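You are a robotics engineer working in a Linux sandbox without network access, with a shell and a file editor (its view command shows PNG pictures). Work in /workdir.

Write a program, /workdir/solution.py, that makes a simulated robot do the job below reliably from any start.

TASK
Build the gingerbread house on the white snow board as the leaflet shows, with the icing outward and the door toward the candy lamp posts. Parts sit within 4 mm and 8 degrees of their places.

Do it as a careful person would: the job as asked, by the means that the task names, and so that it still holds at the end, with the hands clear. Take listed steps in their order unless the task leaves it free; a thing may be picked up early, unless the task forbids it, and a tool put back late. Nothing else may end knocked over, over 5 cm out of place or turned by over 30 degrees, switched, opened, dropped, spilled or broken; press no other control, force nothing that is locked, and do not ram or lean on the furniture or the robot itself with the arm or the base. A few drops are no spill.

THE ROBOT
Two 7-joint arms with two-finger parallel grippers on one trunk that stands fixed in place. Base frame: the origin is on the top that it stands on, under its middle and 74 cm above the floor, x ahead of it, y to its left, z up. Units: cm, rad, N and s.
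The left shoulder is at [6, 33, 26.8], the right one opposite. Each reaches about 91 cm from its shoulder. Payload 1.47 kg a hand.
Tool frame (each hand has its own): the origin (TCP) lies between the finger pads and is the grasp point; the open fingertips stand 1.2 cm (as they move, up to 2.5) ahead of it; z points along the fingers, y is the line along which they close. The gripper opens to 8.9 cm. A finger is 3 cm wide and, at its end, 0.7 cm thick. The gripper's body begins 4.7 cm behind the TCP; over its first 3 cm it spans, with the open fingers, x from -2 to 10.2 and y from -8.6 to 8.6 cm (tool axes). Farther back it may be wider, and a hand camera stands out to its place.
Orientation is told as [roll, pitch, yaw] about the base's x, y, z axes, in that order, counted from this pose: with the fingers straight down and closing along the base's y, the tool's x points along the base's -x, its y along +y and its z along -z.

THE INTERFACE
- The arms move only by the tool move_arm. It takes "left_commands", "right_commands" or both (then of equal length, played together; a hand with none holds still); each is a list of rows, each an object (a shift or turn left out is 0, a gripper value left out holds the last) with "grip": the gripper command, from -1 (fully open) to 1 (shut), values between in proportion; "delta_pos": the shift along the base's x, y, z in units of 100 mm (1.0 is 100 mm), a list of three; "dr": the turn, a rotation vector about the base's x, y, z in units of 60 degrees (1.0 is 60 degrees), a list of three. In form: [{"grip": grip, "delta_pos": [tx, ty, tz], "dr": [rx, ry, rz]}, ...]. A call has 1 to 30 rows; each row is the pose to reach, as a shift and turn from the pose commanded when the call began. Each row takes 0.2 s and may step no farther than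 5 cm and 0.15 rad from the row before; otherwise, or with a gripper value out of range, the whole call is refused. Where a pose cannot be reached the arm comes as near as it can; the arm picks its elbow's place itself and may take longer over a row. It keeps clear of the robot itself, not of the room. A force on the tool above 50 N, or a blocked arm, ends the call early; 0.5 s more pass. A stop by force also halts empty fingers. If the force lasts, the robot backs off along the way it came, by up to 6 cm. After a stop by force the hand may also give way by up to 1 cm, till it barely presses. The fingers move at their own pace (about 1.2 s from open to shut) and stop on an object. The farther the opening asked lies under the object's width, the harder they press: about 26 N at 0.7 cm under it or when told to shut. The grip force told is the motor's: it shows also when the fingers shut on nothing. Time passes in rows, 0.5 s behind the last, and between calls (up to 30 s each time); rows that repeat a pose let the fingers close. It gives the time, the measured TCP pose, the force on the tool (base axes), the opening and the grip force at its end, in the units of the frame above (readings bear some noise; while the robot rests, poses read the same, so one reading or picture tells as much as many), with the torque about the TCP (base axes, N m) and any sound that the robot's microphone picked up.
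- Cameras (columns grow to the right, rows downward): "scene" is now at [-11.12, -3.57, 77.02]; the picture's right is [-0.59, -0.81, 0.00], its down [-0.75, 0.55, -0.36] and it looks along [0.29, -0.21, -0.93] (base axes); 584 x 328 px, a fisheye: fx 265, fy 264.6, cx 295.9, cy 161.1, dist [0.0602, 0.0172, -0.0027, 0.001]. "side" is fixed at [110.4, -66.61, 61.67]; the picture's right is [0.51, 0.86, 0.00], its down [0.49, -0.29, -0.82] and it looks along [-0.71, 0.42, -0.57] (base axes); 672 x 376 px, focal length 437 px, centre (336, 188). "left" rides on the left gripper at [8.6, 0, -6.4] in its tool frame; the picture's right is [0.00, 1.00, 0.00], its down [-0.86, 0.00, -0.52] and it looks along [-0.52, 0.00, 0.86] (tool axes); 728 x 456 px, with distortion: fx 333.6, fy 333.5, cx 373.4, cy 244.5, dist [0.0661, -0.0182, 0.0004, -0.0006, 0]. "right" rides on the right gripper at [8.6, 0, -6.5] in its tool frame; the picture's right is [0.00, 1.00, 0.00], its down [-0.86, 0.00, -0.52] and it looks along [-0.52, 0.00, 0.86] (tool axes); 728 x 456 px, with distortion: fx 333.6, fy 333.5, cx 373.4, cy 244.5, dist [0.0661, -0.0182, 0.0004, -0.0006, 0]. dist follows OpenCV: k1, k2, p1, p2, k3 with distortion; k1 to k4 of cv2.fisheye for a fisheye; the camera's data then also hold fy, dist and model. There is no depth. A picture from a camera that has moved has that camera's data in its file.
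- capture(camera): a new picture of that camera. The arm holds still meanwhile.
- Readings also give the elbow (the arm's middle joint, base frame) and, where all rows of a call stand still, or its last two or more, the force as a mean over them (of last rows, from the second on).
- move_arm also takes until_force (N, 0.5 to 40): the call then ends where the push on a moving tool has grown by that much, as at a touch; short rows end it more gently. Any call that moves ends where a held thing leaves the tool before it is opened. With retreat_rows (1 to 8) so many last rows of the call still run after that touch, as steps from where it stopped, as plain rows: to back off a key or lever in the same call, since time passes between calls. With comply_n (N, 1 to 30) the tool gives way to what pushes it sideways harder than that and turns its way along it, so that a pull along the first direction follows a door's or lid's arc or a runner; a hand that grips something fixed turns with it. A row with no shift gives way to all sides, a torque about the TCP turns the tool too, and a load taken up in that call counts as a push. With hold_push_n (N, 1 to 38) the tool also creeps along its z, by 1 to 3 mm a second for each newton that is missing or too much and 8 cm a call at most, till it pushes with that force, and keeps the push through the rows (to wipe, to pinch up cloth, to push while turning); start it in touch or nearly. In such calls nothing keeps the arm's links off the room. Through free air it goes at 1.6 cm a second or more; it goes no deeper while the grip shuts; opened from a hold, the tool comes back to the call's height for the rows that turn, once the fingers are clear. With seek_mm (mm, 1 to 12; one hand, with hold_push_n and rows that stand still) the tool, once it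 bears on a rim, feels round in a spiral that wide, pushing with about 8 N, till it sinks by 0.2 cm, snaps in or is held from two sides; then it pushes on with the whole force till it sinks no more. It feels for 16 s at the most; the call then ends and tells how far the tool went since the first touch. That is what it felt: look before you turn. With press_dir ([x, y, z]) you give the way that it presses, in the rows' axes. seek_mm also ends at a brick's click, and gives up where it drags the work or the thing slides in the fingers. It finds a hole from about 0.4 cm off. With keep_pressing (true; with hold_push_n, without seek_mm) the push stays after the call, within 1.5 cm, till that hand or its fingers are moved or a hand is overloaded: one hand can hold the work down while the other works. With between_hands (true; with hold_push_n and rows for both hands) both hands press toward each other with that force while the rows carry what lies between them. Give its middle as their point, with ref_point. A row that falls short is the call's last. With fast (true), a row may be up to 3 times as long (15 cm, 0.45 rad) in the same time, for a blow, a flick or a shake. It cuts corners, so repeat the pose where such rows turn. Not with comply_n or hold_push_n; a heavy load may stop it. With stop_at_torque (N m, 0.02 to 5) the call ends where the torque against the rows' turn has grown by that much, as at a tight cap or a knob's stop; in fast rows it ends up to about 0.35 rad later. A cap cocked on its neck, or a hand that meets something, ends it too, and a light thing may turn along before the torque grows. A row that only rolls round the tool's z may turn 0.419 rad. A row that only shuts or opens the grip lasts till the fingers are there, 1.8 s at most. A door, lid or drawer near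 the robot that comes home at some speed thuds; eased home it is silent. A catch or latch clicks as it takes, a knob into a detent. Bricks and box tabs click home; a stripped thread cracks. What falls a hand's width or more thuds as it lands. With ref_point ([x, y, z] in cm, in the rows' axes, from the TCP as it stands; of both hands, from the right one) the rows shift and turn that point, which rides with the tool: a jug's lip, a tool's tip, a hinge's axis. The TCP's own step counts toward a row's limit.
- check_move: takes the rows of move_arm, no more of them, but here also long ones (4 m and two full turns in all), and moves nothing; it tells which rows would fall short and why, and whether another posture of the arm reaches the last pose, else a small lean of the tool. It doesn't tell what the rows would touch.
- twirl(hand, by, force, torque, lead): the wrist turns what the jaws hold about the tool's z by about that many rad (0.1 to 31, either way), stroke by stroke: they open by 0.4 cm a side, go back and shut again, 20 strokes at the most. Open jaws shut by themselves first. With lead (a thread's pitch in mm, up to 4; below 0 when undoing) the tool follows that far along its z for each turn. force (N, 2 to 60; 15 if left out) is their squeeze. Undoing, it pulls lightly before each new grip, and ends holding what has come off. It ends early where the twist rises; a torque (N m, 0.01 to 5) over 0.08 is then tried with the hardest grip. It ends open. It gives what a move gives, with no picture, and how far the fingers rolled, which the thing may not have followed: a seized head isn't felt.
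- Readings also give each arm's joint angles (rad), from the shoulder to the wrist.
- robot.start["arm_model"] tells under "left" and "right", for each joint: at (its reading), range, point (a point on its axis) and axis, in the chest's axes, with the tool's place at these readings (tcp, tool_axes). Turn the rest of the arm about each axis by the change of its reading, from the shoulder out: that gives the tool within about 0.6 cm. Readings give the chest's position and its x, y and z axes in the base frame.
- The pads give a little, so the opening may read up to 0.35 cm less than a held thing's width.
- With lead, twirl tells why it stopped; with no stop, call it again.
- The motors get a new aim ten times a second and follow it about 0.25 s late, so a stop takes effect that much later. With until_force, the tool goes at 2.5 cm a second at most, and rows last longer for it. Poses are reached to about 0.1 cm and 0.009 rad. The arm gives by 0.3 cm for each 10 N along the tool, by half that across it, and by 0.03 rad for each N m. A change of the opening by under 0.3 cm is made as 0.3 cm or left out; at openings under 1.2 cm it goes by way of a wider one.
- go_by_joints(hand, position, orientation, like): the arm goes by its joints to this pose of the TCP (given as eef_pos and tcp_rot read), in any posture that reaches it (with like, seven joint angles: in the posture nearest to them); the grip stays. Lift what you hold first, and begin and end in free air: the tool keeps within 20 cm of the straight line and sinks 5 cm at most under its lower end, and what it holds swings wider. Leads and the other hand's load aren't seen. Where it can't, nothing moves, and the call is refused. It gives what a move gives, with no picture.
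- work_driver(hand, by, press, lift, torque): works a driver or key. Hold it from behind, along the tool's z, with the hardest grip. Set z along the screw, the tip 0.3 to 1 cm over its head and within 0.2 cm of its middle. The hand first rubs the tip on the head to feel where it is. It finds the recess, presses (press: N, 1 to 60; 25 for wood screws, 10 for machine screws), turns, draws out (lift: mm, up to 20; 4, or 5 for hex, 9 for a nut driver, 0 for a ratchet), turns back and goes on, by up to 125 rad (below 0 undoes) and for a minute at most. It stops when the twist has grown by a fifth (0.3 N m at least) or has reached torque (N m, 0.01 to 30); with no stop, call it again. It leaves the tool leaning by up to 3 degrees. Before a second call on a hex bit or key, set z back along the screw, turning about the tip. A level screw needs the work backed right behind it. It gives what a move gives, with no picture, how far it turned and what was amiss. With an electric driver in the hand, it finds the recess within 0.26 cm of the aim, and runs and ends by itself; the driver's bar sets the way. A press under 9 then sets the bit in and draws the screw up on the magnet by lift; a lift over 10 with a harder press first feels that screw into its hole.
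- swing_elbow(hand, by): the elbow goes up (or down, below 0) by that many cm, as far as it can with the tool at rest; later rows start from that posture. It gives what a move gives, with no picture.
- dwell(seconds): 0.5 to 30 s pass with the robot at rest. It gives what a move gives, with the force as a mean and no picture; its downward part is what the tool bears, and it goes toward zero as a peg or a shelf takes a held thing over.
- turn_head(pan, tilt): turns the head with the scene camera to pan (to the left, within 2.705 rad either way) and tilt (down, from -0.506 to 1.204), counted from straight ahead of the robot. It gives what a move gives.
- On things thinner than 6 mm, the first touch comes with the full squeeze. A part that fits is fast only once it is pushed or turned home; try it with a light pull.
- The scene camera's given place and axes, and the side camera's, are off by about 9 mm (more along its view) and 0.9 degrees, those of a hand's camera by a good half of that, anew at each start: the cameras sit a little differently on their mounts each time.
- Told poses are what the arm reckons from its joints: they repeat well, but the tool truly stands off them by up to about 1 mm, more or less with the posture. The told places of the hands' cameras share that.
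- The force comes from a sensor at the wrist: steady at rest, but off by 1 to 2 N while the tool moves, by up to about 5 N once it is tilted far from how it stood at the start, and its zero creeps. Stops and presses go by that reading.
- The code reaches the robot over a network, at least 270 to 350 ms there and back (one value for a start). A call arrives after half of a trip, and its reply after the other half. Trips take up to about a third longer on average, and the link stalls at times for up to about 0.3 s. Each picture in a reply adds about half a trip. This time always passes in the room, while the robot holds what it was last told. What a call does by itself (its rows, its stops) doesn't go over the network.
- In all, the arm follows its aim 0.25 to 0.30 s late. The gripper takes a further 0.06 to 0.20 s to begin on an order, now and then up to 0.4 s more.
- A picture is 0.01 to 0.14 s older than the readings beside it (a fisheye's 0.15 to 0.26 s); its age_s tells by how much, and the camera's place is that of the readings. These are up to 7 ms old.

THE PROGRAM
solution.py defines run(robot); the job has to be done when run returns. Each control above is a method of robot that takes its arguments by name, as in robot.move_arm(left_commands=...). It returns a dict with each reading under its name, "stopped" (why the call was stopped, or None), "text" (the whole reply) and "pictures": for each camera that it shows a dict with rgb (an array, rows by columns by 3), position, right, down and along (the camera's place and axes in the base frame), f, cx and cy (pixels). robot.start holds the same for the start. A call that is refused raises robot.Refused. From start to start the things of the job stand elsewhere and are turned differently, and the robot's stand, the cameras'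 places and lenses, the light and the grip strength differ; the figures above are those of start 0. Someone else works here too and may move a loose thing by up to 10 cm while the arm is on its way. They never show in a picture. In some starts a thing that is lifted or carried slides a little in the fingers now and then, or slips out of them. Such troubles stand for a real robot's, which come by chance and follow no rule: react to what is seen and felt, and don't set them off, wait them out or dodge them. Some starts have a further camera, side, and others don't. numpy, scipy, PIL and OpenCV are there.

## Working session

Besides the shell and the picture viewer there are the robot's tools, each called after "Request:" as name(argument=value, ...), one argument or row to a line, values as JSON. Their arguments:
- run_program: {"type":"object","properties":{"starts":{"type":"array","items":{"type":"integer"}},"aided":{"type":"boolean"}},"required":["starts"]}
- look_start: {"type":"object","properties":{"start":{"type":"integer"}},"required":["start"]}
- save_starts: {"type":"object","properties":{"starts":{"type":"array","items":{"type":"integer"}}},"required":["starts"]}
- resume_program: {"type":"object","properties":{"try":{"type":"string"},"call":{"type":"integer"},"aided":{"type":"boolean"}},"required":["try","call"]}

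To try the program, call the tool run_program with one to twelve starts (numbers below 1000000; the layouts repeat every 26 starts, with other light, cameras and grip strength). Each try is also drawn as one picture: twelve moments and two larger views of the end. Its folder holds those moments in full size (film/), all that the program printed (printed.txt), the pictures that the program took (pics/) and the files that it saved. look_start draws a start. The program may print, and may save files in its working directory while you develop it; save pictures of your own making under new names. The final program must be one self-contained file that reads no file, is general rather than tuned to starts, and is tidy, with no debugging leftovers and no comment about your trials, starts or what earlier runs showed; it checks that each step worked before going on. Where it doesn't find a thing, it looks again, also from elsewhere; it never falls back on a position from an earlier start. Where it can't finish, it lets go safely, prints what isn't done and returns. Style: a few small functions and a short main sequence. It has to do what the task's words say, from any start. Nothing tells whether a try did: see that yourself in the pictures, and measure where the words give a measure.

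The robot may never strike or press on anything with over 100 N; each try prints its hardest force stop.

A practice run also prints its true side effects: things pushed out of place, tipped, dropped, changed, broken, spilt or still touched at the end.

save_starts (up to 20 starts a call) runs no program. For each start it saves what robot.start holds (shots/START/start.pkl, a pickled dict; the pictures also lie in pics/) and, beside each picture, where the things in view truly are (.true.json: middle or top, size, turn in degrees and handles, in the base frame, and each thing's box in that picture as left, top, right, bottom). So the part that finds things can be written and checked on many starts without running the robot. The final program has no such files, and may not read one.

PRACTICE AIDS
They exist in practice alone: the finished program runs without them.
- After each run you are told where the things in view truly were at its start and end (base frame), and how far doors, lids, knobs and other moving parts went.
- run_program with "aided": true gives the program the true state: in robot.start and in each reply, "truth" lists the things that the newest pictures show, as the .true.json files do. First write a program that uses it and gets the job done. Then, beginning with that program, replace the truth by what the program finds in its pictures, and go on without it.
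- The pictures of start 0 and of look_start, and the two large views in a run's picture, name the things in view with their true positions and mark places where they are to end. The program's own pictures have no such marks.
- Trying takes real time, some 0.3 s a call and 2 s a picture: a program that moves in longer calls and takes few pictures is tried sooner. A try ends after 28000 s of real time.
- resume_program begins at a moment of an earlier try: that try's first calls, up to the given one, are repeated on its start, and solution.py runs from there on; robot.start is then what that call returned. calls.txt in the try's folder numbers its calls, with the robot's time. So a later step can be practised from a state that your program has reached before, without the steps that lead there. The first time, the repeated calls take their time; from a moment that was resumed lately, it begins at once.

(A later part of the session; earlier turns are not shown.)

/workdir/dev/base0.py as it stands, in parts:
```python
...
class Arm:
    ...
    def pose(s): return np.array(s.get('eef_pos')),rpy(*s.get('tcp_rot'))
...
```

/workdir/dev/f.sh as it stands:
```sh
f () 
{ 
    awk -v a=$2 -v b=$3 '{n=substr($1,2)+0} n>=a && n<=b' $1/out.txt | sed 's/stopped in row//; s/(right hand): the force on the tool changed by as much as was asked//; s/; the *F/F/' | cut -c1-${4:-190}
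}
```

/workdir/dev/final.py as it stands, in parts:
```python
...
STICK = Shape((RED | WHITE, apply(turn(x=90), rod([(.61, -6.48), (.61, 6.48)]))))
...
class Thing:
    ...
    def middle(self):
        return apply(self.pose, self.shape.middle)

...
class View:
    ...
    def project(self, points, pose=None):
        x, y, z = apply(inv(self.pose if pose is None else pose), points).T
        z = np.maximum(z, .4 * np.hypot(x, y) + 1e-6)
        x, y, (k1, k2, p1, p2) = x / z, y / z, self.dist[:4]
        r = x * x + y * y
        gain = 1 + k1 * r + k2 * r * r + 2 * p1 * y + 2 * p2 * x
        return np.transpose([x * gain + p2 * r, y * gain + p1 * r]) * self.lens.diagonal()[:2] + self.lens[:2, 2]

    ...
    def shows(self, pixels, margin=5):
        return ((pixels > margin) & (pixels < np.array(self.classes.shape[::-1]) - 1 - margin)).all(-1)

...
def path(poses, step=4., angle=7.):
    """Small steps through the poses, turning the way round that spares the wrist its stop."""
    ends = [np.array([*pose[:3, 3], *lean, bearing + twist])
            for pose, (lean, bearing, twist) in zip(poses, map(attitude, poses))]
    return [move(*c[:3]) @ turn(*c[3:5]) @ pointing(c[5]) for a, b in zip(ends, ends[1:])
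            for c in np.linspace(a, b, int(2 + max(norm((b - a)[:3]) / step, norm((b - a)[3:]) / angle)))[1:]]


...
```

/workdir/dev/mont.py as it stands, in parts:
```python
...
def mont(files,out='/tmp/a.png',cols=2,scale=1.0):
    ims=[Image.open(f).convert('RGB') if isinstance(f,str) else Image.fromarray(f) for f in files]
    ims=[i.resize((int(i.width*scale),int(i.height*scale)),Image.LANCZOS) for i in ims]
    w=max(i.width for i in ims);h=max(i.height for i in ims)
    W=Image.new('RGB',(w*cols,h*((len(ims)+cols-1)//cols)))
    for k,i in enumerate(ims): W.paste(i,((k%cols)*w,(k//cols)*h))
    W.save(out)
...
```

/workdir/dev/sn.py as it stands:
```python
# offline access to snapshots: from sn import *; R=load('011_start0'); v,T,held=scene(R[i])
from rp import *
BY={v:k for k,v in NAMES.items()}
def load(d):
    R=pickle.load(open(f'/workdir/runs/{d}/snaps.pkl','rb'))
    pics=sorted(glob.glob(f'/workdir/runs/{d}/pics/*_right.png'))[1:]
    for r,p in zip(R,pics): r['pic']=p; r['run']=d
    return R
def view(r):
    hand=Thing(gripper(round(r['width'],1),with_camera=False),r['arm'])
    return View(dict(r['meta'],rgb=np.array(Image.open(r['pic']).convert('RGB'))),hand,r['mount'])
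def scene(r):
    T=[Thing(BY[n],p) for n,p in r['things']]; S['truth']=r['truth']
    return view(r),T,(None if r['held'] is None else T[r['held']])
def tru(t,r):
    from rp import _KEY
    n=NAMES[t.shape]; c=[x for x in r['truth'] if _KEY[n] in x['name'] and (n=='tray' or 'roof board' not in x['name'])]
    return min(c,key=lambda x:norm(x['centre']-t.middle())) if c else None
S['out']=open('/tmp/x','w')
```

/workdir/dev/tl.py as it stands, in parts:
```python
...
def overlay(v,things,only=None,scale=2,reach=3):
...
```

```bash
cd /workdir/dev; cat wrap.py; cd ../runs; source ../dev/f.sh; f 021_start4 236 362 170 | grep -v "^\[.*move_arm" | head -150
```

```text
# ================================================================ development wrapper (not part of the final file)
import sys as _sys, pickle as _pickle, time as _time, traceback as _tb
_NAMES={WINDOW_GABLE:'window',DOOR_GABLE:'door',SIDE_WALL:'side',FIR:'fir',ROOF:'roof',STICK:'stick',LAMP:'lamp',BOARD:'board',RACK:'rack',TRAY:'tray'}
_KEY={'window':'window gable','door':'door gable','side':'side wall','fir':'fir','roof':'gingerbread roof','stick':'ridge stick','lamp':'lamp post','board':'snow','rack':'gingerbread rack','tray':'roof board'}
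_S={'calls':[],'truth':[],'depth':0,'b':None,'t':0}
def _f(a,n=2): return '('+' '.join(f'{v:.{n}f}' for v in np.ravel(a))+')'
def _log(*a): _S['out'].write(f"[{len(_S['calls'])} {_S['t']:.0f}s] "+' '.join(map(str,a))+'\n'); _S['out'].flush()
def _err(t):
    if t.pose is None: return 'None'
    n=_NAMES[t.shape]; c=[x for x in _S['truth'] if _KEY[n] in x['name'] and (n=='tray' or 'roof board' not in x['name'])]
    tilt=np.degrees(np.arccos(np.clip(t.pose[2,2],-1,1))); s=f"at{_f(t.middle(),1)} tilt {tilt:.0f}"
    if c:
        x=min(c,key=lambda x:norm(x['centre']-t.middle())); s+=f" ERR{_f(t.middle()-x['centre'],1)} ttilt {x['tilt']}"
    return s
class _Proxy:
    def __init__(s,r): s._r=r; s.start=r.start; s.Refused=r.Refused
    def __getattr__(s,name):
        def call(**k):
            try: r=getattr(s._r,name)(**k)
            except s.Refused as e:
                _S['calls'].append((name,k,str(e))); _log('REFUSED',name,e); raise
            d=dict(r); d['pictures']={c:{a:b for a,b in p.items() if a!='rgb'} for c,p in r.get('pictures',{}).items()}
            _S['calls'].append((name,k,d)); _S['t']=r.get('t',_S['t'])
            if name=='capture': _S['truth']=r.get('truth',[])
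            if name=='check_move' and 'short' in r['text']: _log('check:',r['text'][:260].replace('\n',' '))
            if r.get('stopped'): _log('stop:',r['stopped'][:90],'F',r.get('right_contact_force'))
            return r
        return call
def _hook(owner,name,after):
    f=getattr(owner,name) if not isinstance(owner,dict) else owner[name]
    def g(*a,**k):
        r=f(*a,**k); after(r,*a,**k); return r
    if isinstance(owner,dict): owner[name]=g
    else: setattr(owner,name,g)
def _fit(r,t,views,*a,**k): _S['fit']=r; _S.setdefault('fits',[]).append(r)
_hook(globals(),'fit',_fit)
def _bf(r,t,*a,**k):
    _log('  best',_NAMES[t.shape],sorted(_S['fits'],key=lambda r:r[1]/4-r[0])[:3],_err(t)); _S['fits']=[]
_hook(globals(),'best_fit',_bf)
def _tr(r,s,t,*a,**k):
    _log('  track',_NAMES[t.shape],_S['fit'],_err(t)); _S['fits']=[]
_hook(Site,'track',_tr)
def _pl(r,arm,part,place,others):
    if r is None: _log('PLAN none',_NAMES[part.shape],_err(part)); return
    g=r[0]; a=attitude(part.pose@g); b=attitude(place@r[1]@g)
    _log('PLAN',_NAMES[part.shape],'drawback',[d for x,d in KINDS[part.shape].grips if x is g],'tcp',_f(g[:3,3],1),'z',_f(g[:3,2]),'pick lean/twist',_f(a[0],0),round(a[2]),'put',_f(b[0],0),round(b[2]),'cpu',round(_time.process_time()))
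_hook(globals(),'plan',_pl)
_hook(Arm,'feel',lambda r,s,*a,**k:_log('  feel left',round(r,2),'z',round(s.pose[2,3],2)) if r>.13 else None)
_hook(Arm,'open_to',lambda r,s,w:_log('  grip',w,s.width,s.squeeze) if w<2 else None)
_hook(Arm,'follow',lambda r,s,p,**k:_log('  follow failed',_f((s.pose-p[-1])[:3,3]),s.joints) if not r and not k else None)
_hook(Builder,'regard',lambda r,s:_log('  load',_err(s.site.held),'grip',_f(s.grip[:3,3]),_f(s.grip[:3,2],2),'w',s.arm.width,s.arm.squeeze))
_hook(Builder,'measure_load',lambda r,s,v:_log('  measured',_err(s.site.held),'grip',_f(s.grip[:3,3]),_f(s.grip[:3,2],2)))
_hook(Builder,'gauge',lambda r,s,*a:_log('  gauged grip',_f(s.grip[:3,3])))
_hook(Builder,'lower_into',lambda r,s,k,p:_log('LOWER',r,_f(apply(inv(s.site.board.pose@p)@s.arm.pose@inv(s.grip),(0,0,0)))))
def _snap(r,b):
    K=b.site.known()
    _S.setdefault('snaps',[]).append(dict(n=len(_S['calls']),t=_S['t'],arm=b.arm.pose,width=b.arm.width,mount=b.site.mount,held=(K.index(b.site.held) if b.site.held else None),
      grip=b.grip,things=[(_NAMES[t.shape],t.pose) for t in K],truth=_S['truth'],meta=_S['calls'][-1][2]['pictures']['right'],caller=_sys._getframe(2).f_code.co_name+'/'+_sys._getframe(3).f_code.co_name))
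_hook(Builder,'look',_snap)
_hook(Builder,'inspect',lambda r,s:_log('INSPECT',[round(float(s.site.misfit(x)),2) for x in STEPS if s.site.misfit(x)<9]))
_hook(Builder,'__init__',lambda r,s,*a:_S.update(b=s))
_run=run
def run(robot):
    _S['out']=open(globals().get('_OUT','out.txt'),'w'); globals()['print']=lambda *a:(_log('PRINT',*a),_sys.stdout.write(' '.join(map(str,a))+'\n'))
    try: _run(_Proxy(robot))
    except Exception:
        _log(_tb.format_exc()); _sys.stdout.write(_tb.format_exc()[-400:])
    if '_OUT' not in globals():
        st=dict(robot.start); st['pictures']={}
        _pickle.dump((st,_S['calls']),open('calls.pkl','wb')); _pickle.dump(_S.get('snaps'),open('snaps.pkl','wb'))

[236 535s] PLAN lamp drawback [0] tcp (-0.0 -0.0 4.9) z (0.00 0.00 -1.00) pick lean/twist (-0 1) 218 put (0 0) 105 cpu 42
[240 556s]   track lamp (47, 54) at(34.0 -18.9 2.8) tilt 0 ERR(0.0 -0.1 -0.0) ttilt 0
[240 556s]   track lamp (48, 54) at(34.0 -18.9 2.8) tilt 0 ERR(0.0 -0.1 -0.0) ttilt 0
[242 559s]   track lamp (34, 62) at(34.0 -18.9 2.5) tilt 2 ERR(0.0 -0.1 -0.3) ttilt 0
[242 559s]   track lamp (77, 108) at(34.0 -19.0 2.5) tilt 1 ERR(-0.0 -0.2 -0.3) ttilt 0
[244 566s]   grip 1.07 1.56 18.4
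[248 577s]   track board (159, 211) at(48.9 -23.1 1.2) tilt 0 ERR(-0.0 -0.1 0.1) ttilt 0
[248 577s]   load at(51.2 -32.4 8.4) tilt 0 ERR(-0.0 0.1 -0.3) ttilt 1 grip (-0.02 -0.01 4.94) (0.00 -0.00 -1.00) w 1.56 18.4
[250 584s] stop:  15 F [-0.4, 0.3, 0.2]
[251 585s]   feel left 0.16 z 5.95
[252 587s]   gauged grip (-0.02 -0.01 4.69)
[254 589s]   track board (152, 189) at(48.9 -23.2 1.2) tilt 0 ERR(0.0 -0.2 0.1) ttilt 0
[254 589s]   load at(52.1 -30.8 5.7) tilt 0 ERR(-0.0 0.1 0.0) ttilt 1 grip (-0.02 -0.01 4.69) (0.00 -0.00 -1.00) w 1.56 18.6
[256 594s] stop:  9 F [-0.4, 1.4, 0.7]
[257 596s]   feel left 0.29 z 5.92
[257 596s] LOWER True (-0.02 -0.05 0.03)
[267 619s]   track board (536, 636) at(48.9 -23.1 1.2) tilt 0 ERR(0.0 -0.1 0.1) ttilt 0
[267 619s]   track side (0, 0) at(54.0 -20.3 4.3) tilt 1 ERR(-0.0 -0.0 -0.1) ttilt 0
[267 619s]   track side (0, 0) at(43.7 -21.0 4.3) tilt 2 ERR(0.1 -0.1 -0.1) ttilt 0
[267 619s]   best door [(114, 170), (113, 171), (112, 168)] at(49.1 -26.1 6.7) tilt 1 ERR(0.1 -0.1 0.0) ttilt 0
[267 619s]   track door (106, 167) at(49.1 -26.1 6.7) tilt 1 ERR(0.1 -0.1 0.0) ttilt 0
[267 619s]   best window [(76, 107), (74, 102), (73, 106)] at(48.6 -15.2 6.7) tilt 8 ERR(-0.0 -0.1 0.0) ttilt 0
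[267 619s]   track window (35, 102) at(48.6 -15.2 6.7) tilt 8 ERR(-0.0 -0.1 0.0) ttilt 0
[267 619s]   best roof [(187, 334), (187, 334), (186, 334)] at(44.7 -20.7 10.6) tilt 40 ERR(0.0 -0.1 -0.1) ttilt 40
[267 619s]   track roof (180, 328) at(44.7 -20.7 10.6) tilt 40 ERR(0.0 -0.1 -0.1) ttilt 40
[267 619s]   best roof [(248, 349), (247, 348), (247, 348)] at(52.9 -20.3 10.6) tilt 40 ERR(0.0 -0.0 -0.1) ttilt 40
[267 619s]   track roof (247, 349) at(52.9 -20.3 10.6) tilt 40 ERR(0.0 -0.0 -0.1) ttilt 40
[267 619s]   best stick [(86, 159), (86, 159), (83, 159)] at(48.8 -20.7 13.1) tilt 1 ERR(-0.0 -0.1 0.0) ttilt 90
[267 619s]   track stick (83, 160) at(48.8 -20.7 13.1) tilt 1 ERR(-0.0 -0.1 0.0) ttilt 90
[267 619s]   track lamp (74, 85) at(52.1 -30.8 4.0) tilt 3 ERR(0.1 -0.2 -0.0) ttilt 0
[268 625s] INSPECT [1.03, 0.1, 0.08, 0.49, 0.2, 0.2, 0.27, 0.4]
[269 625s] PLAN lamp drawback [0] tcp (0.0 0.1 5.1) z (-0.00 -0.26 -0.97) pick lean/twist (-11 11) 158 put (15 1) 99 cpu 50
[273 638s]   track lamp (40, 54) at(12.7 -13.0 2.8) tilt 1 ERR(-0.0 -0.1 -0.0) ttilt 0
[273 638s]   track lamp (40, 54) at(12.7 -13.0 2.7) tilt 0 ERR(-0.0 -0.1 -0.1) ttilt 0
[275 642s]   track lamp (44, 60) at(12.6 -13.0 2.7) tilt 0 ERR(-0.1 -0.1 -0.1) ttilt 0
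[275 642s]   track lamp (88, 116) at(12.6 -13.0 2.7) tilt 0 ERR(-0.1 -0.1 -0.1) ttilt 0
[277 648s]   grip 1.07 1.56 17.6
[281 658s]   track board (192, 213) at(48.9 -23.2 1.2) tilt 0 ERR(0.0 -0.2 0.1) ttilt 0
[281 658s]   load at(44.6 -31.1 8.4) tilt 1 ERR(0.1 0.1 -0.1) ttilt 1 grip (0.04 0.13 5.11) (0.00 -0.26 -0.97) w 1.56 18.5
[283 665s] stop:  15 F [-0.7, 0.1, 0.7]
[284 666s] stop:  2 F [-0.7, 0.1, 0.5]
[284 666s]   feel left 0.24 z 6.2
[285 668s]   gauged grip (0.04 0.13 4.94)
[287 671s]   track board (178, 214) at(48.9 -23.2 1.2) tilt 0 ERR(-0.0 -0.2 0.1) ttilt 0
[287 671s]   load at(46.5 -31.0 5.7) tilt 0 ERR(0.0 0.1 0.0) ttilt 0 grip (0.04 0.13 4.94) (0.00 -0.26 -0.97) w 1.52 17.9
[289 675s] stop:  7 F [-0.4, 0.4, 0.7]
[290 676s] stop:  4 F [-0.7, 0.3, 0.5]
[290 676s]   feel left 1.49 z 7.38
[290 676s] LOWER False (0.01 -0.03 1.24)
[294 682s]   track board (198, 215) at(48.9 -23.2 1.2) tilt 0 ERR(-0.0 -0.2 0.1) ttilt 0
[294 682s]   load at(44.6 -31.3 9.0) tilt 0 ERR(0.1 0.1 -0.0) ttilt 1 grip (0.04 0.13 4.94) (0.00 -0.26 -0.97) w 1.52 18.0
[294 682s]   best lamp [(14, 44), (12, 42), (12, 42)] at(44.5 -31.2 9.0) tilt 0 ERR(0.0 0.2 0.0) ttilt 1
[294 682s]   track lamp (14, 44) at(44.5 -31.2 9.0) tilt 0 ERR(0.0 0.2 0.0) ttilt 1
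[294 682s]   measured at(44.5 -31.2 9.0) tilt 0 ERR(0.0 0.2 0.0) ttilt 1 grip (0.03 0.14 4.87) (-0.00 -0.25 -0.97)
[296 688s] stop:  14 F [-0.5, 0.3, 0.9]
[297 690s] stop:  3 F [-0.6, 0.1, 0.9]
[297 690s]   feel left 0.44 z 6.16
[298 692s]   gauged grip (0.03 0.14 4.90)
[300 694s]   track board (185, 215) at(48.9 -23.2 1.2) tilt 0 ERR(-0.0 -0.2 0.1) ttilt 0
[300 694s]   load at(46.4 -31.0 5.7) tilt 0 ERR(0.0 0.2 0.1) ttilt 1 grip (0.03 0.14 4.90) (-0.00 -0.25 -0.97) w 1.52 18.2
[302 698s] stop:  8 F [-0.5, 0.2, 0.5]
[303 700s] stop:  5 F [-0.6, 0.1, 0.9]
[303 700s]   feel left 1.52 z 7.37
[303 700s] LOWER False (-0.05 -0.05 1.27)
[307 705s]   track board (193, 213) at(48.9 -23.2 1.2) tilt 0 ERR(0.0 -0.2 0.1) ttilt 0
[307 705s]   load at(44.6 -31.2 9.0) tilt 0 ERR(0.1 0.2 0.1) ttilt 1 grip (0.03 0.14 4.90) (-0.00 -0.25 -0.97) w 1.56 18.4
[307 705s]   best lamp [(16, 46), (12, 43), (12, 43)] at(44.5 -31.2 9.1) tilt 1 ERR(0.0 0.2 0.2) ttilt 1
[307 705s]   track lamp (16, 46) at(44.5 -31.2 9.1) tilt 1 ERR(0.0 0.2 0.2) ttilt 1
[307 705s]   measured at(44.5 -31.2 9.1) tilt 1 ERR(0.0 0.2 0.2) ttilt 1 grip (0.01 0.16 4.83) (-0.00 -0.24 -0.97)
[309 712s] stop:  14 F [-0.6, 0.1, 0.4]
[310 714s] stop:  3 F [-0.8, 0.0, 0.4]
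[310 714s]   feel left 0.48 z 6.17
[311 715s]   gauged grip (0.01 0.16 4.91)
[313 718s]   track board (183, 211) at(48.9 -23.2 1.2) tilt 0 ERR(-0.0 -0.2 0.1) ttilt 0
[313 718s]   load at(46.4 -31.1 5.7) tilt 0 ERR(0.0 0.2 0.0) ttilt 2 grip (0.01 0.16 4.91) (-0.00 -0.24 -0.97) w 1.56 18.9
[315 722s] stop:  8 F [-0.3, 0.2, 0.7]
[316 724s] stop:  4 F [-0.1, 0.3, 0.4]
[316 724s]   feel left 1.51 z 7.37
[316 724s] LOWER False (-0.05 -0.01 1.26)
[320 729s]   track board (192, 212) at(48.9 -23.2 1.2) tilt 0 ERR(0.0 -0.2 0.1) ttilt 0
[320 729s]   load at(44.5 -31.2 9.0) tilt 0 ERR(-0.0 0.2 0.1) ttilt 1 grip (0.01 0.16 4.91) (-0.00 -0.24 -0.97) w 1.56 18.4
[320 729s]   best lamp [(16, 45), (14, 43), (14, 43)] at(44.5 -31.2 9.1) tilt 1 ERR(0.0 0.2 0.2) ttilt 1
[320 729s]   track lamp (16, 45) at(44.5 -31.2 9.1) tilt 1 ERR(0.0 0.2 0.2) ttilt 1
[320 729s]   measured at(44.5 -31.2 9.1) tilt 1 ERR(0.0 0.2 0.2) ttilt 1 grip (0.04 0.17 4.85) (-0.00 -0.23 -0.97)
[322 736s] stop:  14 F [-0.4, 0.6, 0.5]
[323 737s] stop:  3 F [-0.7, 0.4, 0.6]
[323 737s]   feel left 0.47 z 6.17
[324 739s]   gauged grip (0.04 0.17 4.91)
[326 741s]   track board (178, 209) at(48.9 -23.2 1.2) tilt 0 ERR(-0.0 -0.2 0.1) ttilt 0
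[326 741s]   load at(46.5 -31.1 5.8) tilt 0 ERR(0.1 0.2 0.1) ttilt 2 grip (0.04 0.17 4.91) (-0.00 -0.23 -0.97) w 1.52 18.1
[328 745s] stop:  7 F [-0.1, 0.3, 0.6]
[329 747s] stop:  5 F [-0.4, 0.3, 0.5]
[329 747s]   feel left 1.51 z 7.37
[329 747s] LOWER False (-0.06 -0.05 1.26)
[333 753s]   track board (192, 213) at(48.9 -23.2 1.2) tilt 0 ERR(-0.0 -0.2 0.1) ttilt 0
[333 753s]   load at(44.4 -31.3 8.9) tilt 0 ERR(0.0 0.2 0.0) ttilt 2 grip (0.04 0.17 4.91) (-0.00 -0.23 -0.97) w 1.52 18.4
[333 753s]   best lamp [(15, 42), (15, 42), (13, 44)] at(44.5 -31.2 9.0) tilt 0 ERR(0.1 0.3 0.1) ttilt 2
[333 753s]   track lamp (13, 44) at(44.5 -31.2 9.0) tilt 0 ERR(0.1 0.3 0.1) ttilt 2
[333 753s]   measured at(44.5 -31.2 9.0) tilt 0 ERR(0.1 0.3 0.1) ttilt 2 grip (0.06 0.17 4.86) (-0.00 -0.23 -0.97)
[335 760s] stop:  15 F [-0.9, 0.1, 1.0]
[336 761s] stop:  3 F [-0.8, -0.1, 0.5]
[336 761s]   feel left 0.48 z 6.2
[337 763s]   gauged grip (0.06 0.17 4.94)
[339 765s]   track board (179, 214) at(48.9 -23.2 1.2) tilt 0 ERR(-0.0 -0.2 0.1) ttilt 0
[339 765s]   load at(46.5 -31.0 5.7) tilt 0 ERR(0.1 0.3 0.0) ttilt 2 grip (0.06 0.17 4.94) (-0.00 -0.23 -0.97) w 1.52 18.5
[341 770s] stop:  8 F [-1.1, 0.2, 0.8]
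[342 772s] stop:  5 F [-0.8, 0.0, 0.6]
[342 772s]   feel left 1.48 z 7.37
[342 772s] LOWER False (-0.08 -0.01 1.23)
[346 777s]   track board (193, 212) at(48.9 -23.1 1.2) tilt 0 ERR(0.0 -0.1 0.1) ttilt 0
[346 777s]   load at(44.5 -31.2 9.0) tilt 0 ERR(0.1 0.3 0.1) ttilt 2 grip (0.06 0.17 4.94) (-0.00 -0.23 -0.97) w 1.52 17.6
[346 777s]   best lamp [(15, 42), (15, 42), (12, 44)] at(44.5 -31.2 9.0) tilt 0 ERR(0.1 0.3 0.1) ttilt 2
[346 777s]   track lamp (12, 44) at(44.5 -31.2 9.0) tilt 0 ERR(0.1 0.3 0.1) ttilt 2
[346 777s]   measured at(44.5 -31.2 9.0) tilt 0 ERR(0.1 0.3 0.1) ttilt 2 grip (0.06 0.17 4.89) (-0.00 -0.22 -0.98)
[348 784s] stop:  14 F [-0.9, 0.1, 0.5]
[349 785s] stop:  3 F [-0.6, -0.1, 0.3]
[349 785s]   feel left 0.41 z 6.16
[350 787s]   gauged grip (0.06 0.17 4.90)
[352 789s]   track board (184, 213) at(48.9 -23.2 1.2) tilt 0 ERR(0.0 -0.2 0.1) ttilt 0
[352 789s]   load at(46.5 -31.0 5.8) tilt 0 ERR(0.1 0.3 0.1) ttilt 3 grip (0.06 0.17 4.90) (-0.00 -0.22 -0.98) w 1.52 17.8
[354 794s] stop:  8 F [-0.4, -0.2, 0.3]
[355 795s] stop:  4 F [-0.5, 0.2, 0.3]
[355 795s]   feel left 1.49 z 7.34
[355 795s] LOWER False (0.02 0.01 1.24)
[358 801s] PRINT left lamp post: the part doesn't go into its place
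[362 815s] stop:  8 F [-0.6, 0.1, 0.5]
```

View /workdir/start0/pics/000_side.png

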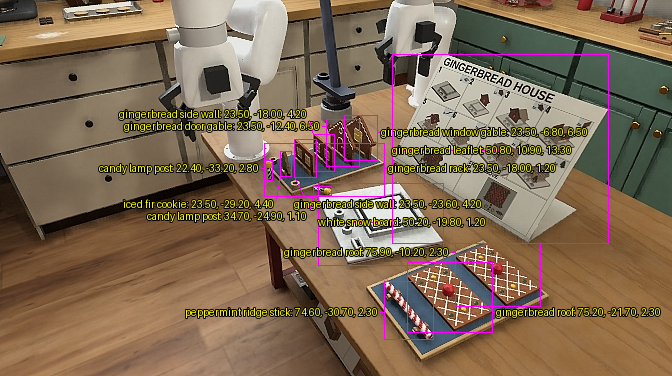

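```bash
cd /workdir/dev; grep -l seek *.py src*/*.py; cat x_fir.py; grep -n "seek" x_insert.py exp*.py | head; sed -n 285,292p ../runs/021_start4/calls.txt | cut -c1-200; ls ../runs/021_start4; python3 -c "
import pickle
R=pickle.load(open('/workdir/runs/021_start4/snaps.pkl','rb')); print(R[-1]['truth'][:3])"
```

```text
x_insert.py

def _tr2(b,part):
    b.look(); x=min([x for x in _S['truth'] if _KEY[_NAMES[part.shape]] in x['name']],key=lambda x:norm(x['centre']-part.middle()))
    return (x['centre'][2],x['tilt'])
def _take(b,step):
    arm,site=b.arm,b.site
    part=site.spare_parts(step)[0]; settle_roll(part)
    grip,spin,entry=plan(arm,part,site.board.pose@step.place,site.obstacles(part))
    b.pick(part,grip); place=step.place@spin; _log('grip',arm.width,arm.squeeze)
    b.travel(reachable(b.over(place@entry,4.5))); return part,place,entry
def _lamp(b,step,offs):
    arm,site=b.arm,b.site; kind=KINDS[LAMP]; part,place,entry=_take(b,step); ok=True
    for n,(dx,dy) in enumerate(offs):
        v=b.regard()
        if not ok: b.measure_load(v)
        arm.feel(b.over(place@entry,kind.low),.4); b.gauge(kind,place@entry); arm.feel(b.over(place,kind.low),.3); b.regard(); e=_err(part)
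        Y=unit(arm.pose[:2,1]); d=np.array([*(dy*Y+dx*np.array([Y[1],-Y[0]])),0])@(site.board.pose@place)[:3,:3]
        ok=b.lower_into(kind,place@move(*d)); t=_tr2(b,part); _log('TRIAL lamp',(dx,dy),ok,t,'gz %.2f'%b.grip[2,3],'|',e[e.index('ERR'):])
        if n==len(offs)-1: break
        arm.glide(up(arm.aim,3.5),step=.5)
    b.let_go(kind); part.pose=site.board.pose@place; b.go_home()
def _run(robot):
    b=Builder(robot); b.arm.get_ready(); b.survey(); kind=KINDS[FIR]
    try:
        for dx,dy in (0,0),(.15,0),(-.15,0),(0,.12),(0,-.12),(.3,0),(-.3,0),(.2,.2),(-.2,-.2):
            part,place,entry=_take(b,STEPS[9]); b.regard(); b.arm.feel(b.over(place,kind.low),.4); b.regard(); e=_err(part); eb=_err(b.site.board)
            b.lower_into(kind,place@move(dx,dy)); t=_tr2(b,part); b.let_go(kind); part.pose=b.site.board.pose@place; t2=_tr2(b,part)
            _log('TRIAL fir',(dx,dy),t,'->',t2,'|',e[e.index('ERR'):],'board',eb[eb.index('ERR'):-8])
            if t2[0]!=4.6: b.inspect()
    except (Setback,robot.Refused,TypeError,IndexError) as e:
        _log('TRIAL setback',e); b.put_back(); b.survey()
    _lamp(b,STEPS[8],[(0,0),(.2,0),(-.2,0),(0,.15),(0,-.15),(.35,0),(-.35,0),(0,.3),(0,0),(0,-.3),(0,0)])
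x_insert.py:23:            if name=='seek':
x_insert.py:25:                    r=raw(right_commands=[{}]*3,hold_push_n=9,seek_mm=3,press_dir=[0,0,-1]); note=str(r['stopped'])[:150]
x_insert.py:39:    if arm.feel(over(-.2))>.6: raw(right_commands=[{}]*3,hold_push_n=9,seek_mm=3,press_dir=[0,0,-1])
x_insert.py:44:    for k,s in (9,('press','seek','dither')),(7,('press','seek','dither')),(0,('corner','press','seek','dither')):
285 668.3 s move_arm
286 670.6 s move_arm
287 670.9 s capture
288 672.4 s move_arm
289 674.6 s move_arm
290 676.3 s move_arm
291 677.9 s move_arm
292 680.2 s move_arm
calls.pkl
calls.txt
film
film.png
out.txt
pics
printed.txt
snaps.pkl
solution.py
[{'name': 'white snow board', 'centre': [48.9, -23.0, 1.2], 'size': [23.0, 21.0, 2.4], 'yaw': 3.0, 'tilt': 0, 'foot_top_z': [0.0, 2.4]}, {'name': 'gingerbread window gable', 'centre': [48.6, -15.1, 6.7], 'size': [15.5, 0.7, 11.0], 'yaw': -177.0, 'tilt': 0, 'foot_top_z': [1.2, 12.2]}, {'name': 'gingerbread door gable', 'centre': [49.1, -26.0, 6.7], 'size': [15.5, 0.7, 11.0], 'yaw': 3.0, 'tilt': 0, 'foot_top_z': [1.2, 12.2]}]
```

```bash
cd /workdir/dev; cat x_insert.py; grep -h "TRIAL" ../runs/01[2-6]_start*/out.txt | grep -i "seek" | cut -c1-260 | head -40
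```

```text
def _trials(b,step,strategies):
    arm,site=b.arm,b.site
    part=site.spare_parts(step)[0]; settle_roll(part)
    grip,spin,entry=plan(arm,part,site.board.pose@step.place,site.obstacles(part))
    b.pick(part,grip); place=step.place@spin
    def over(h,dx=0,dy=0,att=np.eye(4)): return up(site.board.pose,h)@place@move(dx,dy)@att@b.grip
    b.travel(reachable(over(7)))
    arm.feel(over(1.7),.4)
    def look():
        v=b.look(); site.track(site.board,[v],(.3,.3,0,0,0,1))
        T=_S['truth']; n=_KEY[_NAMES[part.shape]]
        c=[x for x in T if n in x['name']]; bb=[x for x in T if 'snow' in x['name']]
        if not c or not bb: return 'no truth'
        x=min(c,key=lambda x:norm(x['centre']-part.middle()))
        return f"inhand{_f((x['centre']-part.middle())@part.pose[:3,:3],1)} tilt{x['tilt']} board{bb[0]['centre'][:2]}{bb[0]['yaw']}"
    def raw(**k):
        r=b.robot.move_arm(**k); arm.read(r); return r
    for name in strategies:
        for dx,dy in (0,0),(.15,0),(-.15,0),(0,.15),(0,-.15),(.25,.15),(-.25,-.15):
            s=look(); arm.glide(over(1.7,dx,dy),over(1.5,dx,dy),step=.3); t0=_S['t']; note=''
            if name=='press': arm.feel(over(-.3,dx,dy),force=10)
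            if name=='seek':
                if arm.feel(over(-.2,dx,dy))>.6:
                    r=raw(right_commands=[{}]*3,hold_push_n=9,seek_mm=3,press_dir=[0,0,-1]); note=str(r['stopped'])[:150]
            if name=='dither':
                ps=[over(h,dx+.17*np.cos(k*np.pi/3)*min(1,max(0,(h-.55)/.2)),dy+.17*np.sin(k*np.pi/3)*min(1,max(0,(h-.55)/.2))) for k,h in enumerate(np.linspace(1.3,.5,40))]
                note=str(arm.follow(ps,until_force=14)); arm.feel(over(-.2,dx,dy),force=8)
            if name=='corner':
                def c(h,x,a): return over(h,dx+x,dy,move(-5.48)@turn(y=-a)@move(5.48))
                arm.glide(c(1.5,.4,4.5),step=.3); l1=arm.feel(c(.55,.4,4.5),force=8); l2=arm.feel(c(.55,-.15,4.5),step=.08,force=4)
                h0=arm.aim; piv=arm.aim@inv(b.grip)@move(-5.48)
                l3=arm.feel(piv@turn(y=4.5)@inv(piv)@h0,force=10); arm.feel(up(arm.aim,-.8),force=8); note=_f([l1,l2,l3])
            end=apply(inv(site.board.pose@place)@arm.pose@inv(b.grip),(0,0,0))
            _log('TRIAL',_NAMES[part.shape],name,(dx,dy),'OK' if end[2]<.3 else 'FAIL',_f(end),'%.0fs'%(_S['t']-t0),'| before',s,note)
            arm.glide(up(arm.aim,1.7-end[2]),step=.3)
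    _log('TRIAL end',look())
    arm.glide(over(1.5),step=.3)
    if arm.feel(over(-.2))>.6: raw(right_commands=[{}]*3,hold_push_n=9,seek_mm=3,press_dir=[0,0,-1])
    part.pose=site.board.pose@place
    b.let_go(KINDS[part.shape]); b.go_home()
def _run(robot):
    b=Builder(robot); b.arm.get_ready(); b.survey()
    for k,s in (9,('press','seek','dither')),(7,('press','seek','dither')),(0,('corner','press','seek','dither')):
        try: _trials(b,STEPS[k],s)
        except (Setback,robot.Refused) as e:
            _log('TRIAL setback',e); b.put_back(); b.survey()
[63 139s] TRIAL fir seek (0, 0) OK (-0.01 -0.03 -0.21) 3s | before inhand(1135.1 -366.4 -6076.2) tilt0 board[50.2, -21.2]-2.0 
[67 146s] TRIAL fir seek (0.15, 0) OK (0.13 -0.05 -0.18) 3s | before inhand(1132.3 -374.4 -6076.1) tilt0 board[50.2, -21.2]-2.0 
[71 153s] TRIAL fir seek (-0.15, 0) OK (-0.16 0.01 -0.22) 3s | before inhand(1135.0 -365.4 -6076.1) tilt0 board[50.2, -21.2]-2.0 
[75 161s] TRIAL fir seek (0, 0.15) OK (0.00 0.17 -0.22) 3s | before inhand(1132.4 -374.5 -6076.1) tilt0 board[50.2, -21.2]-2.0 
[79 168s] TRIAL fir seek (0, -0.15) OK (0.03 -0.15 -0.16) 3s | before inhand(1134.7 -361.1 -6076.5) tilt0 board[50.2, -21.2]-2.0 
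[83 176s] TRIAL fir seek (0.25, 0.15) OK (0.21 0.13 -0.25) 3s | before inhand(1132.3 -374.3 -6076.1) tilt0 board[50.2, -21.2]-2.0 
[87 183s] TRIAL fir seek (-0.25, -0.15) OK (-0.26 -0.13 -0.28) 3s | before inhand(1122.5 -372.3 -6078.1) tilt0 board[50.2, -21.2]-2.0 
[185 406s] TRIAL lamp seek (0, 0) OK (0.13 0.02 -0.71) 10s | before inhand(-0.5 0.4 0.2) tilt14 board[50.2, -21.2]-2.0 stopped in row 3 (right hand): it sank and bears again, or is held from two sides; the commanded pose is now the measured one
[189 414s] TRIAL lamp seek (0.15, 0) OK (0.16 0.01 -0.24) 3s | before inhand(-0.8 0.7 0.5) tilt32 board[50.2, -21.2]-2.0 
[193 421s] TRIAL lamp seek (-0.15, 0) OK (-0.17 0.00 -0.22) 3s | before inhand(-0.8 0.7 0.4) tilt31 board[50.2, -21.2]-2.0 
[197 428s] TRIAL lamp seek (0, 0.15) OK (-0.06 0.14 -0.22) 3s | before inhand(-0.8 0.7 0.5) tilt31 board[50.2, -21.2]-2.0 
[201 436s] TRIAL lamp seek (0, -0.15) OK (-0.04 -0.13 -0.26) 3s | before inhand(-0.8 0.7 0.6) tilt31 board[50.2, -21.2]-2.0 
[205 443s] TRIAL lamp seek (0.25, 0.15) OK (0.29 0.23 -0.25) 3s | before inhand(-0.7 0.7 0.5) tilt31 board[50.2, -21.2]-2.0 
[209 451s] TRIAL lamp seek (-0.25, -0.15) OK (-0.26 -0.11 -0.22) 3s | before inhand(-0.8 0.7 0.5) tilt31 board[50.2, -21.2]-2.0 
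[370 773s] TRIAL window seek (0, 0) OK (0.22 0.02 -0.05) 7s | before inhand(-0.1 0.0 0.1) tilt1 board[50.3, -21.4]-2.0 stopped in row 3 (right hand): it sank and bears again, or is held from two sides; the commanded pose is now the measured one
[375 781s] TRIAL window seek (0.15, 0) OK (0.16 -0.02 -0.06) 4s | before inhand(-0.0 0.0 0.1) tilt1 board[50.3, -21.4]-2.0 
[381 792s] TRIAL window seek (-0.15, 0) OK (0.15 -0.01 -0.10) 7s | before inhand(-0.0 0.1 0.1) tilt1 board[50.3, -21.4]-2.0 stopped in row 3 (right hand): it sank and bears again, or is held from two sides; the commanded pose is now the measured one
[387 804s] TRIAL window seek (0, 0.15) OK (0.17 0.02 -0.11) 8s | before inhand(-0.0 0.1 0.2) tilt0 board[50.3, -21.4]-2.0 stopped in row 3 (right hand): it sank and bears again, or is held from two sides; the commanded pose is now the measured one
[393 817s] TRIAL window seek (0, -0.15) OK (0.18 -0.06 -0.14) 9s | before inhand(-0.1 0.1 0.1) tilt0 board[50.3, -21.4]-2.0 stopped in row 3 (right hand): it sank and bears again, or is held from two sides; the commanded pose is now the measured one
[397 824s] TRIAL window seek (0.25, 0.15) OK (0.23 0.07 -0.08) 3s | before inhand(-0.1 0.1 0.2) tilt0 board[50.3, -21.4]-2.0 
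[403 839s] TRIAL window seek (-0.25, -0.15) FAIL (-0.21 -0.11 0.36) 8s | before inhand(-0.1 0.1 0.1) tilt0 board[50.3, -21.4]-2.0 stopped in row 3 (right hand): it sank and bears again, or is held from two sides; the commanded pose is now the measured one
[63 142s] TRIAL fir seek (0, 0) OK (-0.03 0.02 -0.22) 3s | before inhand(1106.7 -446.2 -6076.0) tilt0 board[49.1, -23.0]3.0 
[67 150s] TRIAL fir seek (0.15, 0) OK (0.13 0.00 -0.19) 3s | before inhand(1070.0 -487.8 -6079.4) tilt0 board[49.1, -23.0]3.0 
[71 157s] TRIAL fir seek (-0.15, 0) OK (-0.21 -0.03 -0.18) 3s | before inhand(1099.8 -447.5 -6077.1) tilt0 board[49.1, -23.0]3.0 
[75 165s] TRIAL fir seek (0, 0.15) OK (0.07 0.17 -0.26) 3s | before inhand(1100.1 -447.5 -6077.1) tilt0 board[49.1, -23.0]3.0 
[79 172s] TRIAL fir seek (0, -0.15) OK (0.01 -0.14 -0.20) 3s | before inhand(1070.1 -488.0 -6079.4) tilt0 board[49.1, -23.0]3.0 
[83 180s] TRIAL fir seek (0.25, 0.15) OK (0.22 0.15 -0.22) 3s | before inhand(1099.9 -447.5 -6077.1) tilt0 board[49.1, -23.0]3.0 
[87 187s] TRIAL fir seek (-0.25, -0.15) OK (-0.23 -0.13 -0.26) 3s | before inhand(1099.7 -447.7 -6077.1) tilt0 board[49.1, -23.0]3.0 
[184 411s] TRIAL lamp seek (0, 0) OK (-0.19 -0.16 -0.15) 7s | before inhand(-0.0 0.0 0.1) tilt1 board[49.1, -23.0]3.0 stopped in row 3 (right hand): it sank and bears again, or is held from two sides; the commanded pose is now the measured one
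[190 430s] TRIAL lamp seek (0.15, 0) OK (0.01 -0.03 -0.45) 15s | before inhand(0.1 0.1 0.2) tilt4 board[49.1, -23.0]3.0 stopped in row 3 (right hand): it sank and bears again, or is held from two sides; the commanded pose is now the measured one
[196 441s] TRIAL lamp seek (-0.15, 0) OK (-0.26 -0.22 -0.50) 7s | before inhand(0.0 -0.0 0.4) tilt3 board[49.1, -23.1]3.0 stopped in row 3 (right hand): it sank and bears again, or is held from two sides; the commanded pose is now the measured one
[202 467s] TRIAL lamp seek (0, 0.15) OK (-0.19 0.04 0.07) 22s | before inhand(0.1 0.1 0.5) tilt6 board[49.1, -23.1]3.0 None
[343 743s] TRIAL window seek (0, 0) OK (-0.02 -0.01 0.06) 6s | before inhand(0.0 -0.1 -0.0) tilt0 board[49.1, -23.2]3.0 
[348 751s] TRIAL window seek (0.15, 0) OK (0.08 0.01 0.06) 5s | before inhand(-0.0 0.0 -0.1) tilt0 board[49.1, -23.2]3.0 
[354 762s] TRIAL window seek (-0.15, 0) OK (0.07 0.04 0.02) 7s | before inhand(0.1 -0.0 -0.1) tilt0 board[49.1, -23.2]3.0 stopped in row 3 (right hand): it sank and bears again, or is held from two sides; the commanded pose is now the measured one
[360 772s] TRIAL window seek (0, 0.15) OK (0.18 0.00 0.02) 7s | before inhand(-0.1 -0.1 0.0) tilt1 board[49.1, -23.2]3.0 stopped in row 3 (right hand): it sank and bears again, or is held from two sides; the commanded pose is now the measured one
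[366 782s] TRIAL window seek (0, -0.15) OK (0.10 -0.15 -0.01) 7s | before inhand(0.0 0.0 -0.0) tilt1 board[49.1, -23.2]3.0 stopped in row 3 (right hand): it sank and bears again, or is held from two sides; the commanded pose is now the measured one
[372 809s] TRIAL window seek (0.25, 0.15) OK (0.12 0.04 -0.07) 23s | before inhand(0.0 -0.0 -0.0) tilt0 board[49.1, -23.2]3.0 None
```

```bash
cd /workdir/dev; cp -r src src_021; python3 c3.py 021_start0 021_start1 021_start4 021_start101 017_start5 017_start6 017_start7 017_start9 2>&1 | grep -v "^0"
```

```text
Traceback (most recent call last):
  File "/workdir/dev/c3.py", line 5, in <module>
    R=load(d)
  File "/workdir/dev/sn.py", line 5, in load
    R=pickle.load(open(f'/workdir/runs/{d}/snaps.pkl','rb'))
                  ~~~~^^^^^^^^^^^^^^^^^^^^^^^^^^^^^^^^^^^^^
FileNotFoundError: [Errno 2] No such file or directory: '/workdir/runs/017_start5/snaps.pkl'
```

```bash
cd /workdir/dev; ls ../runs/*/snaps.pkl | cut -d/ -f3 | xargs; python3 c3.py 021_start0 021_start1 021_start4 021_start101 019_start1 019_start4 019_start7 2>&1 | grep -v "^0"
```

```text
011_start0 011_start1 011_start4 018_start1 018_start4 018_start7 019_start1 019_start4 019_start7 020_start1 020_start4 020_start7 021_start0 021_start1 021_start101 021_start4
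window 4 
 mean [-0.   -0.04  0.02 -0.01  0.02  0.07  0.02  0.02  0.02] 
 sd   [0.02 0.04 0.02 0.04 0.04 0.03 0.04 0.04 0.02]
door 4 
 mean [-0.01  0.05  0.04 -0.04 -0.02  0.08 -0.03  0.01  0.04] 
 sd   [0.02 0.04 0.01 0.01 0.09 0.03 0.02 0.04 0.01]
side 8 
 mean [-0.01  0.11 -0.05  0.01  0.04 -0.06  0.    0.05 -0.05] 
 sd   [0.03 0.1  0.01 0.05 0.04 0.02 0.05 0.04 0.01]
roof 9 
 mean [-0.02  0.   -0.06 -0.03  0.03 -0.01  0.    0.03 -0.06] 
 sd   [0.09 0.04 0.02 0.09 0.06 0.09 0.08 0.06 0.02]
stick 3 
 mean [ 0.06  0.02  0.31 -0.08  0.06  0.18 -0.11  0.07  0.31] 
 sd   [0.07 0.07 0.34 0.03 0.08 0.24 0.04 0.09 0.34]
lamp 12 
 mean [ 0.02 -0.    0.    0.02  0.03 -0.07 -0.03  0.02  0.  ] 
 sd   [0.05 0.06 0.04 0.1  0.05 0.08 0.05 0.05 0.04]
fir 5 
 mean [-0.    0.05 -0.03 -0.05  0.07 -0.   -0.02  0.06 -0.03] 
 sd   [0.04 0.03 0.02 0.03 0.03 0.04 0.03 0.03 0.02]
```

```bash
cd /workdir/runs; for d in 021_start1 021_start4 021_start101 021_start0; do echo $d; grep -E "stick" $d/out.txt | head -9 | cut -c1-150; done
```

```text
021_start1
[18 37s]   best stick [(115, 211), (5, 30), (24, 112)] at(72.5 -29.1 2.4) tilt 1 ERR(0.0 0.1 0.1) ttilt 90
[210 473s] PLAN stick drawback [0] tcp (-0.0 -0.0 1.6) z (0.00 0.00 -1.00) pick lean/twist (-0 1) 177 put (-0 0) 250 cpu 26
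[213 479s]   track stick (28, 54) at(72.6 -29.1 2.3) tilt 3 ERR(0.1 0.1 0.0) ttilt 90
[213 479s]   track stick (28, 54) at(72.6 -29.1 2.3) tilt 3 ERR(0.1 0.1 0.0) ttilt 90
[215 483s]   track stick (32, 52) at(72.6 -29.2 2.4) tilt 1 ERR(0.1 0.0 0.1) ttilt 90
[215 483s]   track stick (53, 105) at(72.6 -29.1 2.3) tilt 1 ERR(0.1 0.1 0.0) ttilt 90
[235 522s]   best stick [(69, 160), (63, 148), (62, 146)] at(50.2 -18.8 13.1) tilt 0 ERR(-0.0 0.1 0.0) ttilt 90
[235 522s]   track stick (53, 154) at(50.2 -18.8 13.1) tilt 0 ERR(-0.0 0.1 0.0) ttilt 90
[266 605s]   best stick [(65, 142), (62, 146), (62, 146)] at(50.2 -18.7 13.1) tilt 1 ERR(0.0 0.2 0.0) ttilt 90
021_start4
[18 38s]   best stick [(171, 216), (167, 219), (75, 135)] at(72.5 -29.3 2.4) tilt 1 ERR(-0.0 -0.1 0.1) ttilt 90
[209 477s] PLAN stick drawback [0] tcp (-0.0 -0.0 1.6) z (0.00 0.00 -1.00) pick lean/twist (0 1) 177 put (-0 -0) 256 cpu 27
[212 484s]   track stick (43, 55) at(72.5 -29.3 2.3) tilt 0 ERR(0.0 -0.1 0.0) ttilt 90
[212 484s]   track stick (39, 56) at(72.5 -29.3 2.3) tilt 0 ERR(0.0 -0.1 -0.0) ttilt 90
[214 488s]   track stick (41, 53) at(72.5 -29.3 2.3) tilt 1 ERR(0.0 -0.1 0.0) ttilt 90
[214 488s]   track stick (84, 111) at(72.5 -29.3 2.3) tilt 3 ERR(0.0 -0.1 -0.0) ttilt 90
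[234 529s]   best stick [(98, 160), (94, 158), (94, 158)] at(48.8 -20.7 13.1) tilt 1 ERR(-0.0 -0.1 0.0) ttilt 90
[234 529s]   track stick (98, 160) at(48.8 -20.7 13.1) tilt 1 ERR(-0.0 -0.1 0.0) ttilt 90
[267 619s]   best stick [(86, 159), (86, 159), (83, 159)] at(48.8 -20.7 13.1) tilt 1 ERR(-0.0 -0.1 0.0) ttilt 90
021_start101
[18 39s]   best stick [(128, 207), (125, 207), (35, 111)] at(73.9 -30.5 2.3) tilt 24 ERR(-0.0 -0.1 0.0) ttilt 90
[208 487s]   best stick [(106, 157), (101, 157), (98, 155)] at(73.8 -30.4 3.1) tilt 25 ERR(-0.1 0.0 0.8) ttilt 90
[208 487s]   track stick (87, 157) at(73.8 -30.4 3.1) tilt 25 ERR(-0.1 0.0 0.8) ttilt 90
[252 589s] PLAN stick drawback [0] tcp (0.0 0.0 1.6) z (-0.00 -0.00 -1.00) pick lean/twist (-0 -5) 173 put (-0 0) 233 cpu 35
[255 596s]   track stick (25, 54) at(74.0 -30.5 3.0) tilt 6 ERR(0.1 -0.1 0.7) ttilt 90
[255 596s]   track stick (29, 52) at(74.0 -30.5 3.0) tilt 6 ERR(0.1 -0.1 0.7) ttilt 90
[257 600s]   track stick (36, 53) at(74.0 -30.6 2.9) tilt 5 ERR(0.1 -0.2 0.6) ttilt 90
[257 600s]   track stick (59, 110) at(74.0 -30.5 2.8) tilt 4 ERR(0.1 -0.1 0.5) ttilt 90
[276 640s]   best stick [(81, 131), (79, 128), (79, 128)] at(48.4 -17.0 13.1) tilt 1 ERR(-0.1 -0.0 0.0) ttilt 90
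021_start0
[18 38s]   best stick [(136, 200), (49, 135), (44, 138)] at(74.6 -30.6 2.4) tilt 1 ERR(-0.0 0.1 0.1) ttilt 90
[212 485s]   best stick [(105, 153), (103, 155), (102, 152)] at(74.6 -30.5 2.8) tilt 6 ERR(0.0 0.2 0.5) ttilt 90
[212 485s]   track stick (99, 155) at(74.6 -30.5 2.8) tilt 6 ERR(0.0 0.2 0.5) ttilt 90
[230 531s]   best stick [(111, 165), (110, 167), (109, 165)] at(74.6 -30.6 2.4) tilt 5 ERR(-0.0 0.1 0.1) ttilt 90
[230 531s]   track stick (110, 167) at(74.6 -30.6 2.4) tilt 5 ERR(-0.0 0.1 0.1) ttilt 90
[248 579s]   best stick [(143, 201), (143, 201), (142, 202)] at(74.6 -30.6 2.4) tilt 5 ERR(-0.0 0.1 0.1) ttilt 90
[248 579s]   track stick (141, 203) at(74.6 -30.6 2.4) tilt 5 ERR(-0.0 0.1 0.1) ttilt 90
[266 624s]   best stick [(106, 153), (103, 155), (102, 155)] at(74.6 -30.6 2.7) tilt 9 ERR(0.0 0.1 0.4) ttilt 90
[266 624s]   track stick (100, 155) at(74.6 -30.6 2.7) tilt 9 ERR(0.0 0.1 0.4) ttilt 90
```

```bash
cd /workdir/dev; cat > /tmp/q1.py <<'E'
import sys; sys.path.insert(0,'/workdir/dev')
from sn import *
R=load('021_start101'); V=[r for r in R if 192<r['n']<=208]; nxt=[r for r in R if r['n']>208][0]
T=scene(nxt)[1]; P=[t for t in T if t.shape is STICK][0]
ims=[]
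for r in V:
    v=view(r); c=v.project(P.middle()[None])[0]
    if v.shows(c):
        im=overlay(v,T,[P],scale=3); x,y=np.int32(c*3); im=cv2.copyMakeBorder(im,300,300,300,300,0)[y+50:y+550,x+50:x+550]; ims.append(im); sys.stdout.write(f"{r['n']} {v.pose[:3,3]}\n")
mont(ims,'/tmp/a.png',3)
E
python3 /tmp/q1.py
```

```text
196 [ 61.75 -25.96  37.79]
198 [ 44.43 -29.29  28.4 ]
208 [73.52 -4.25 37.07]
```

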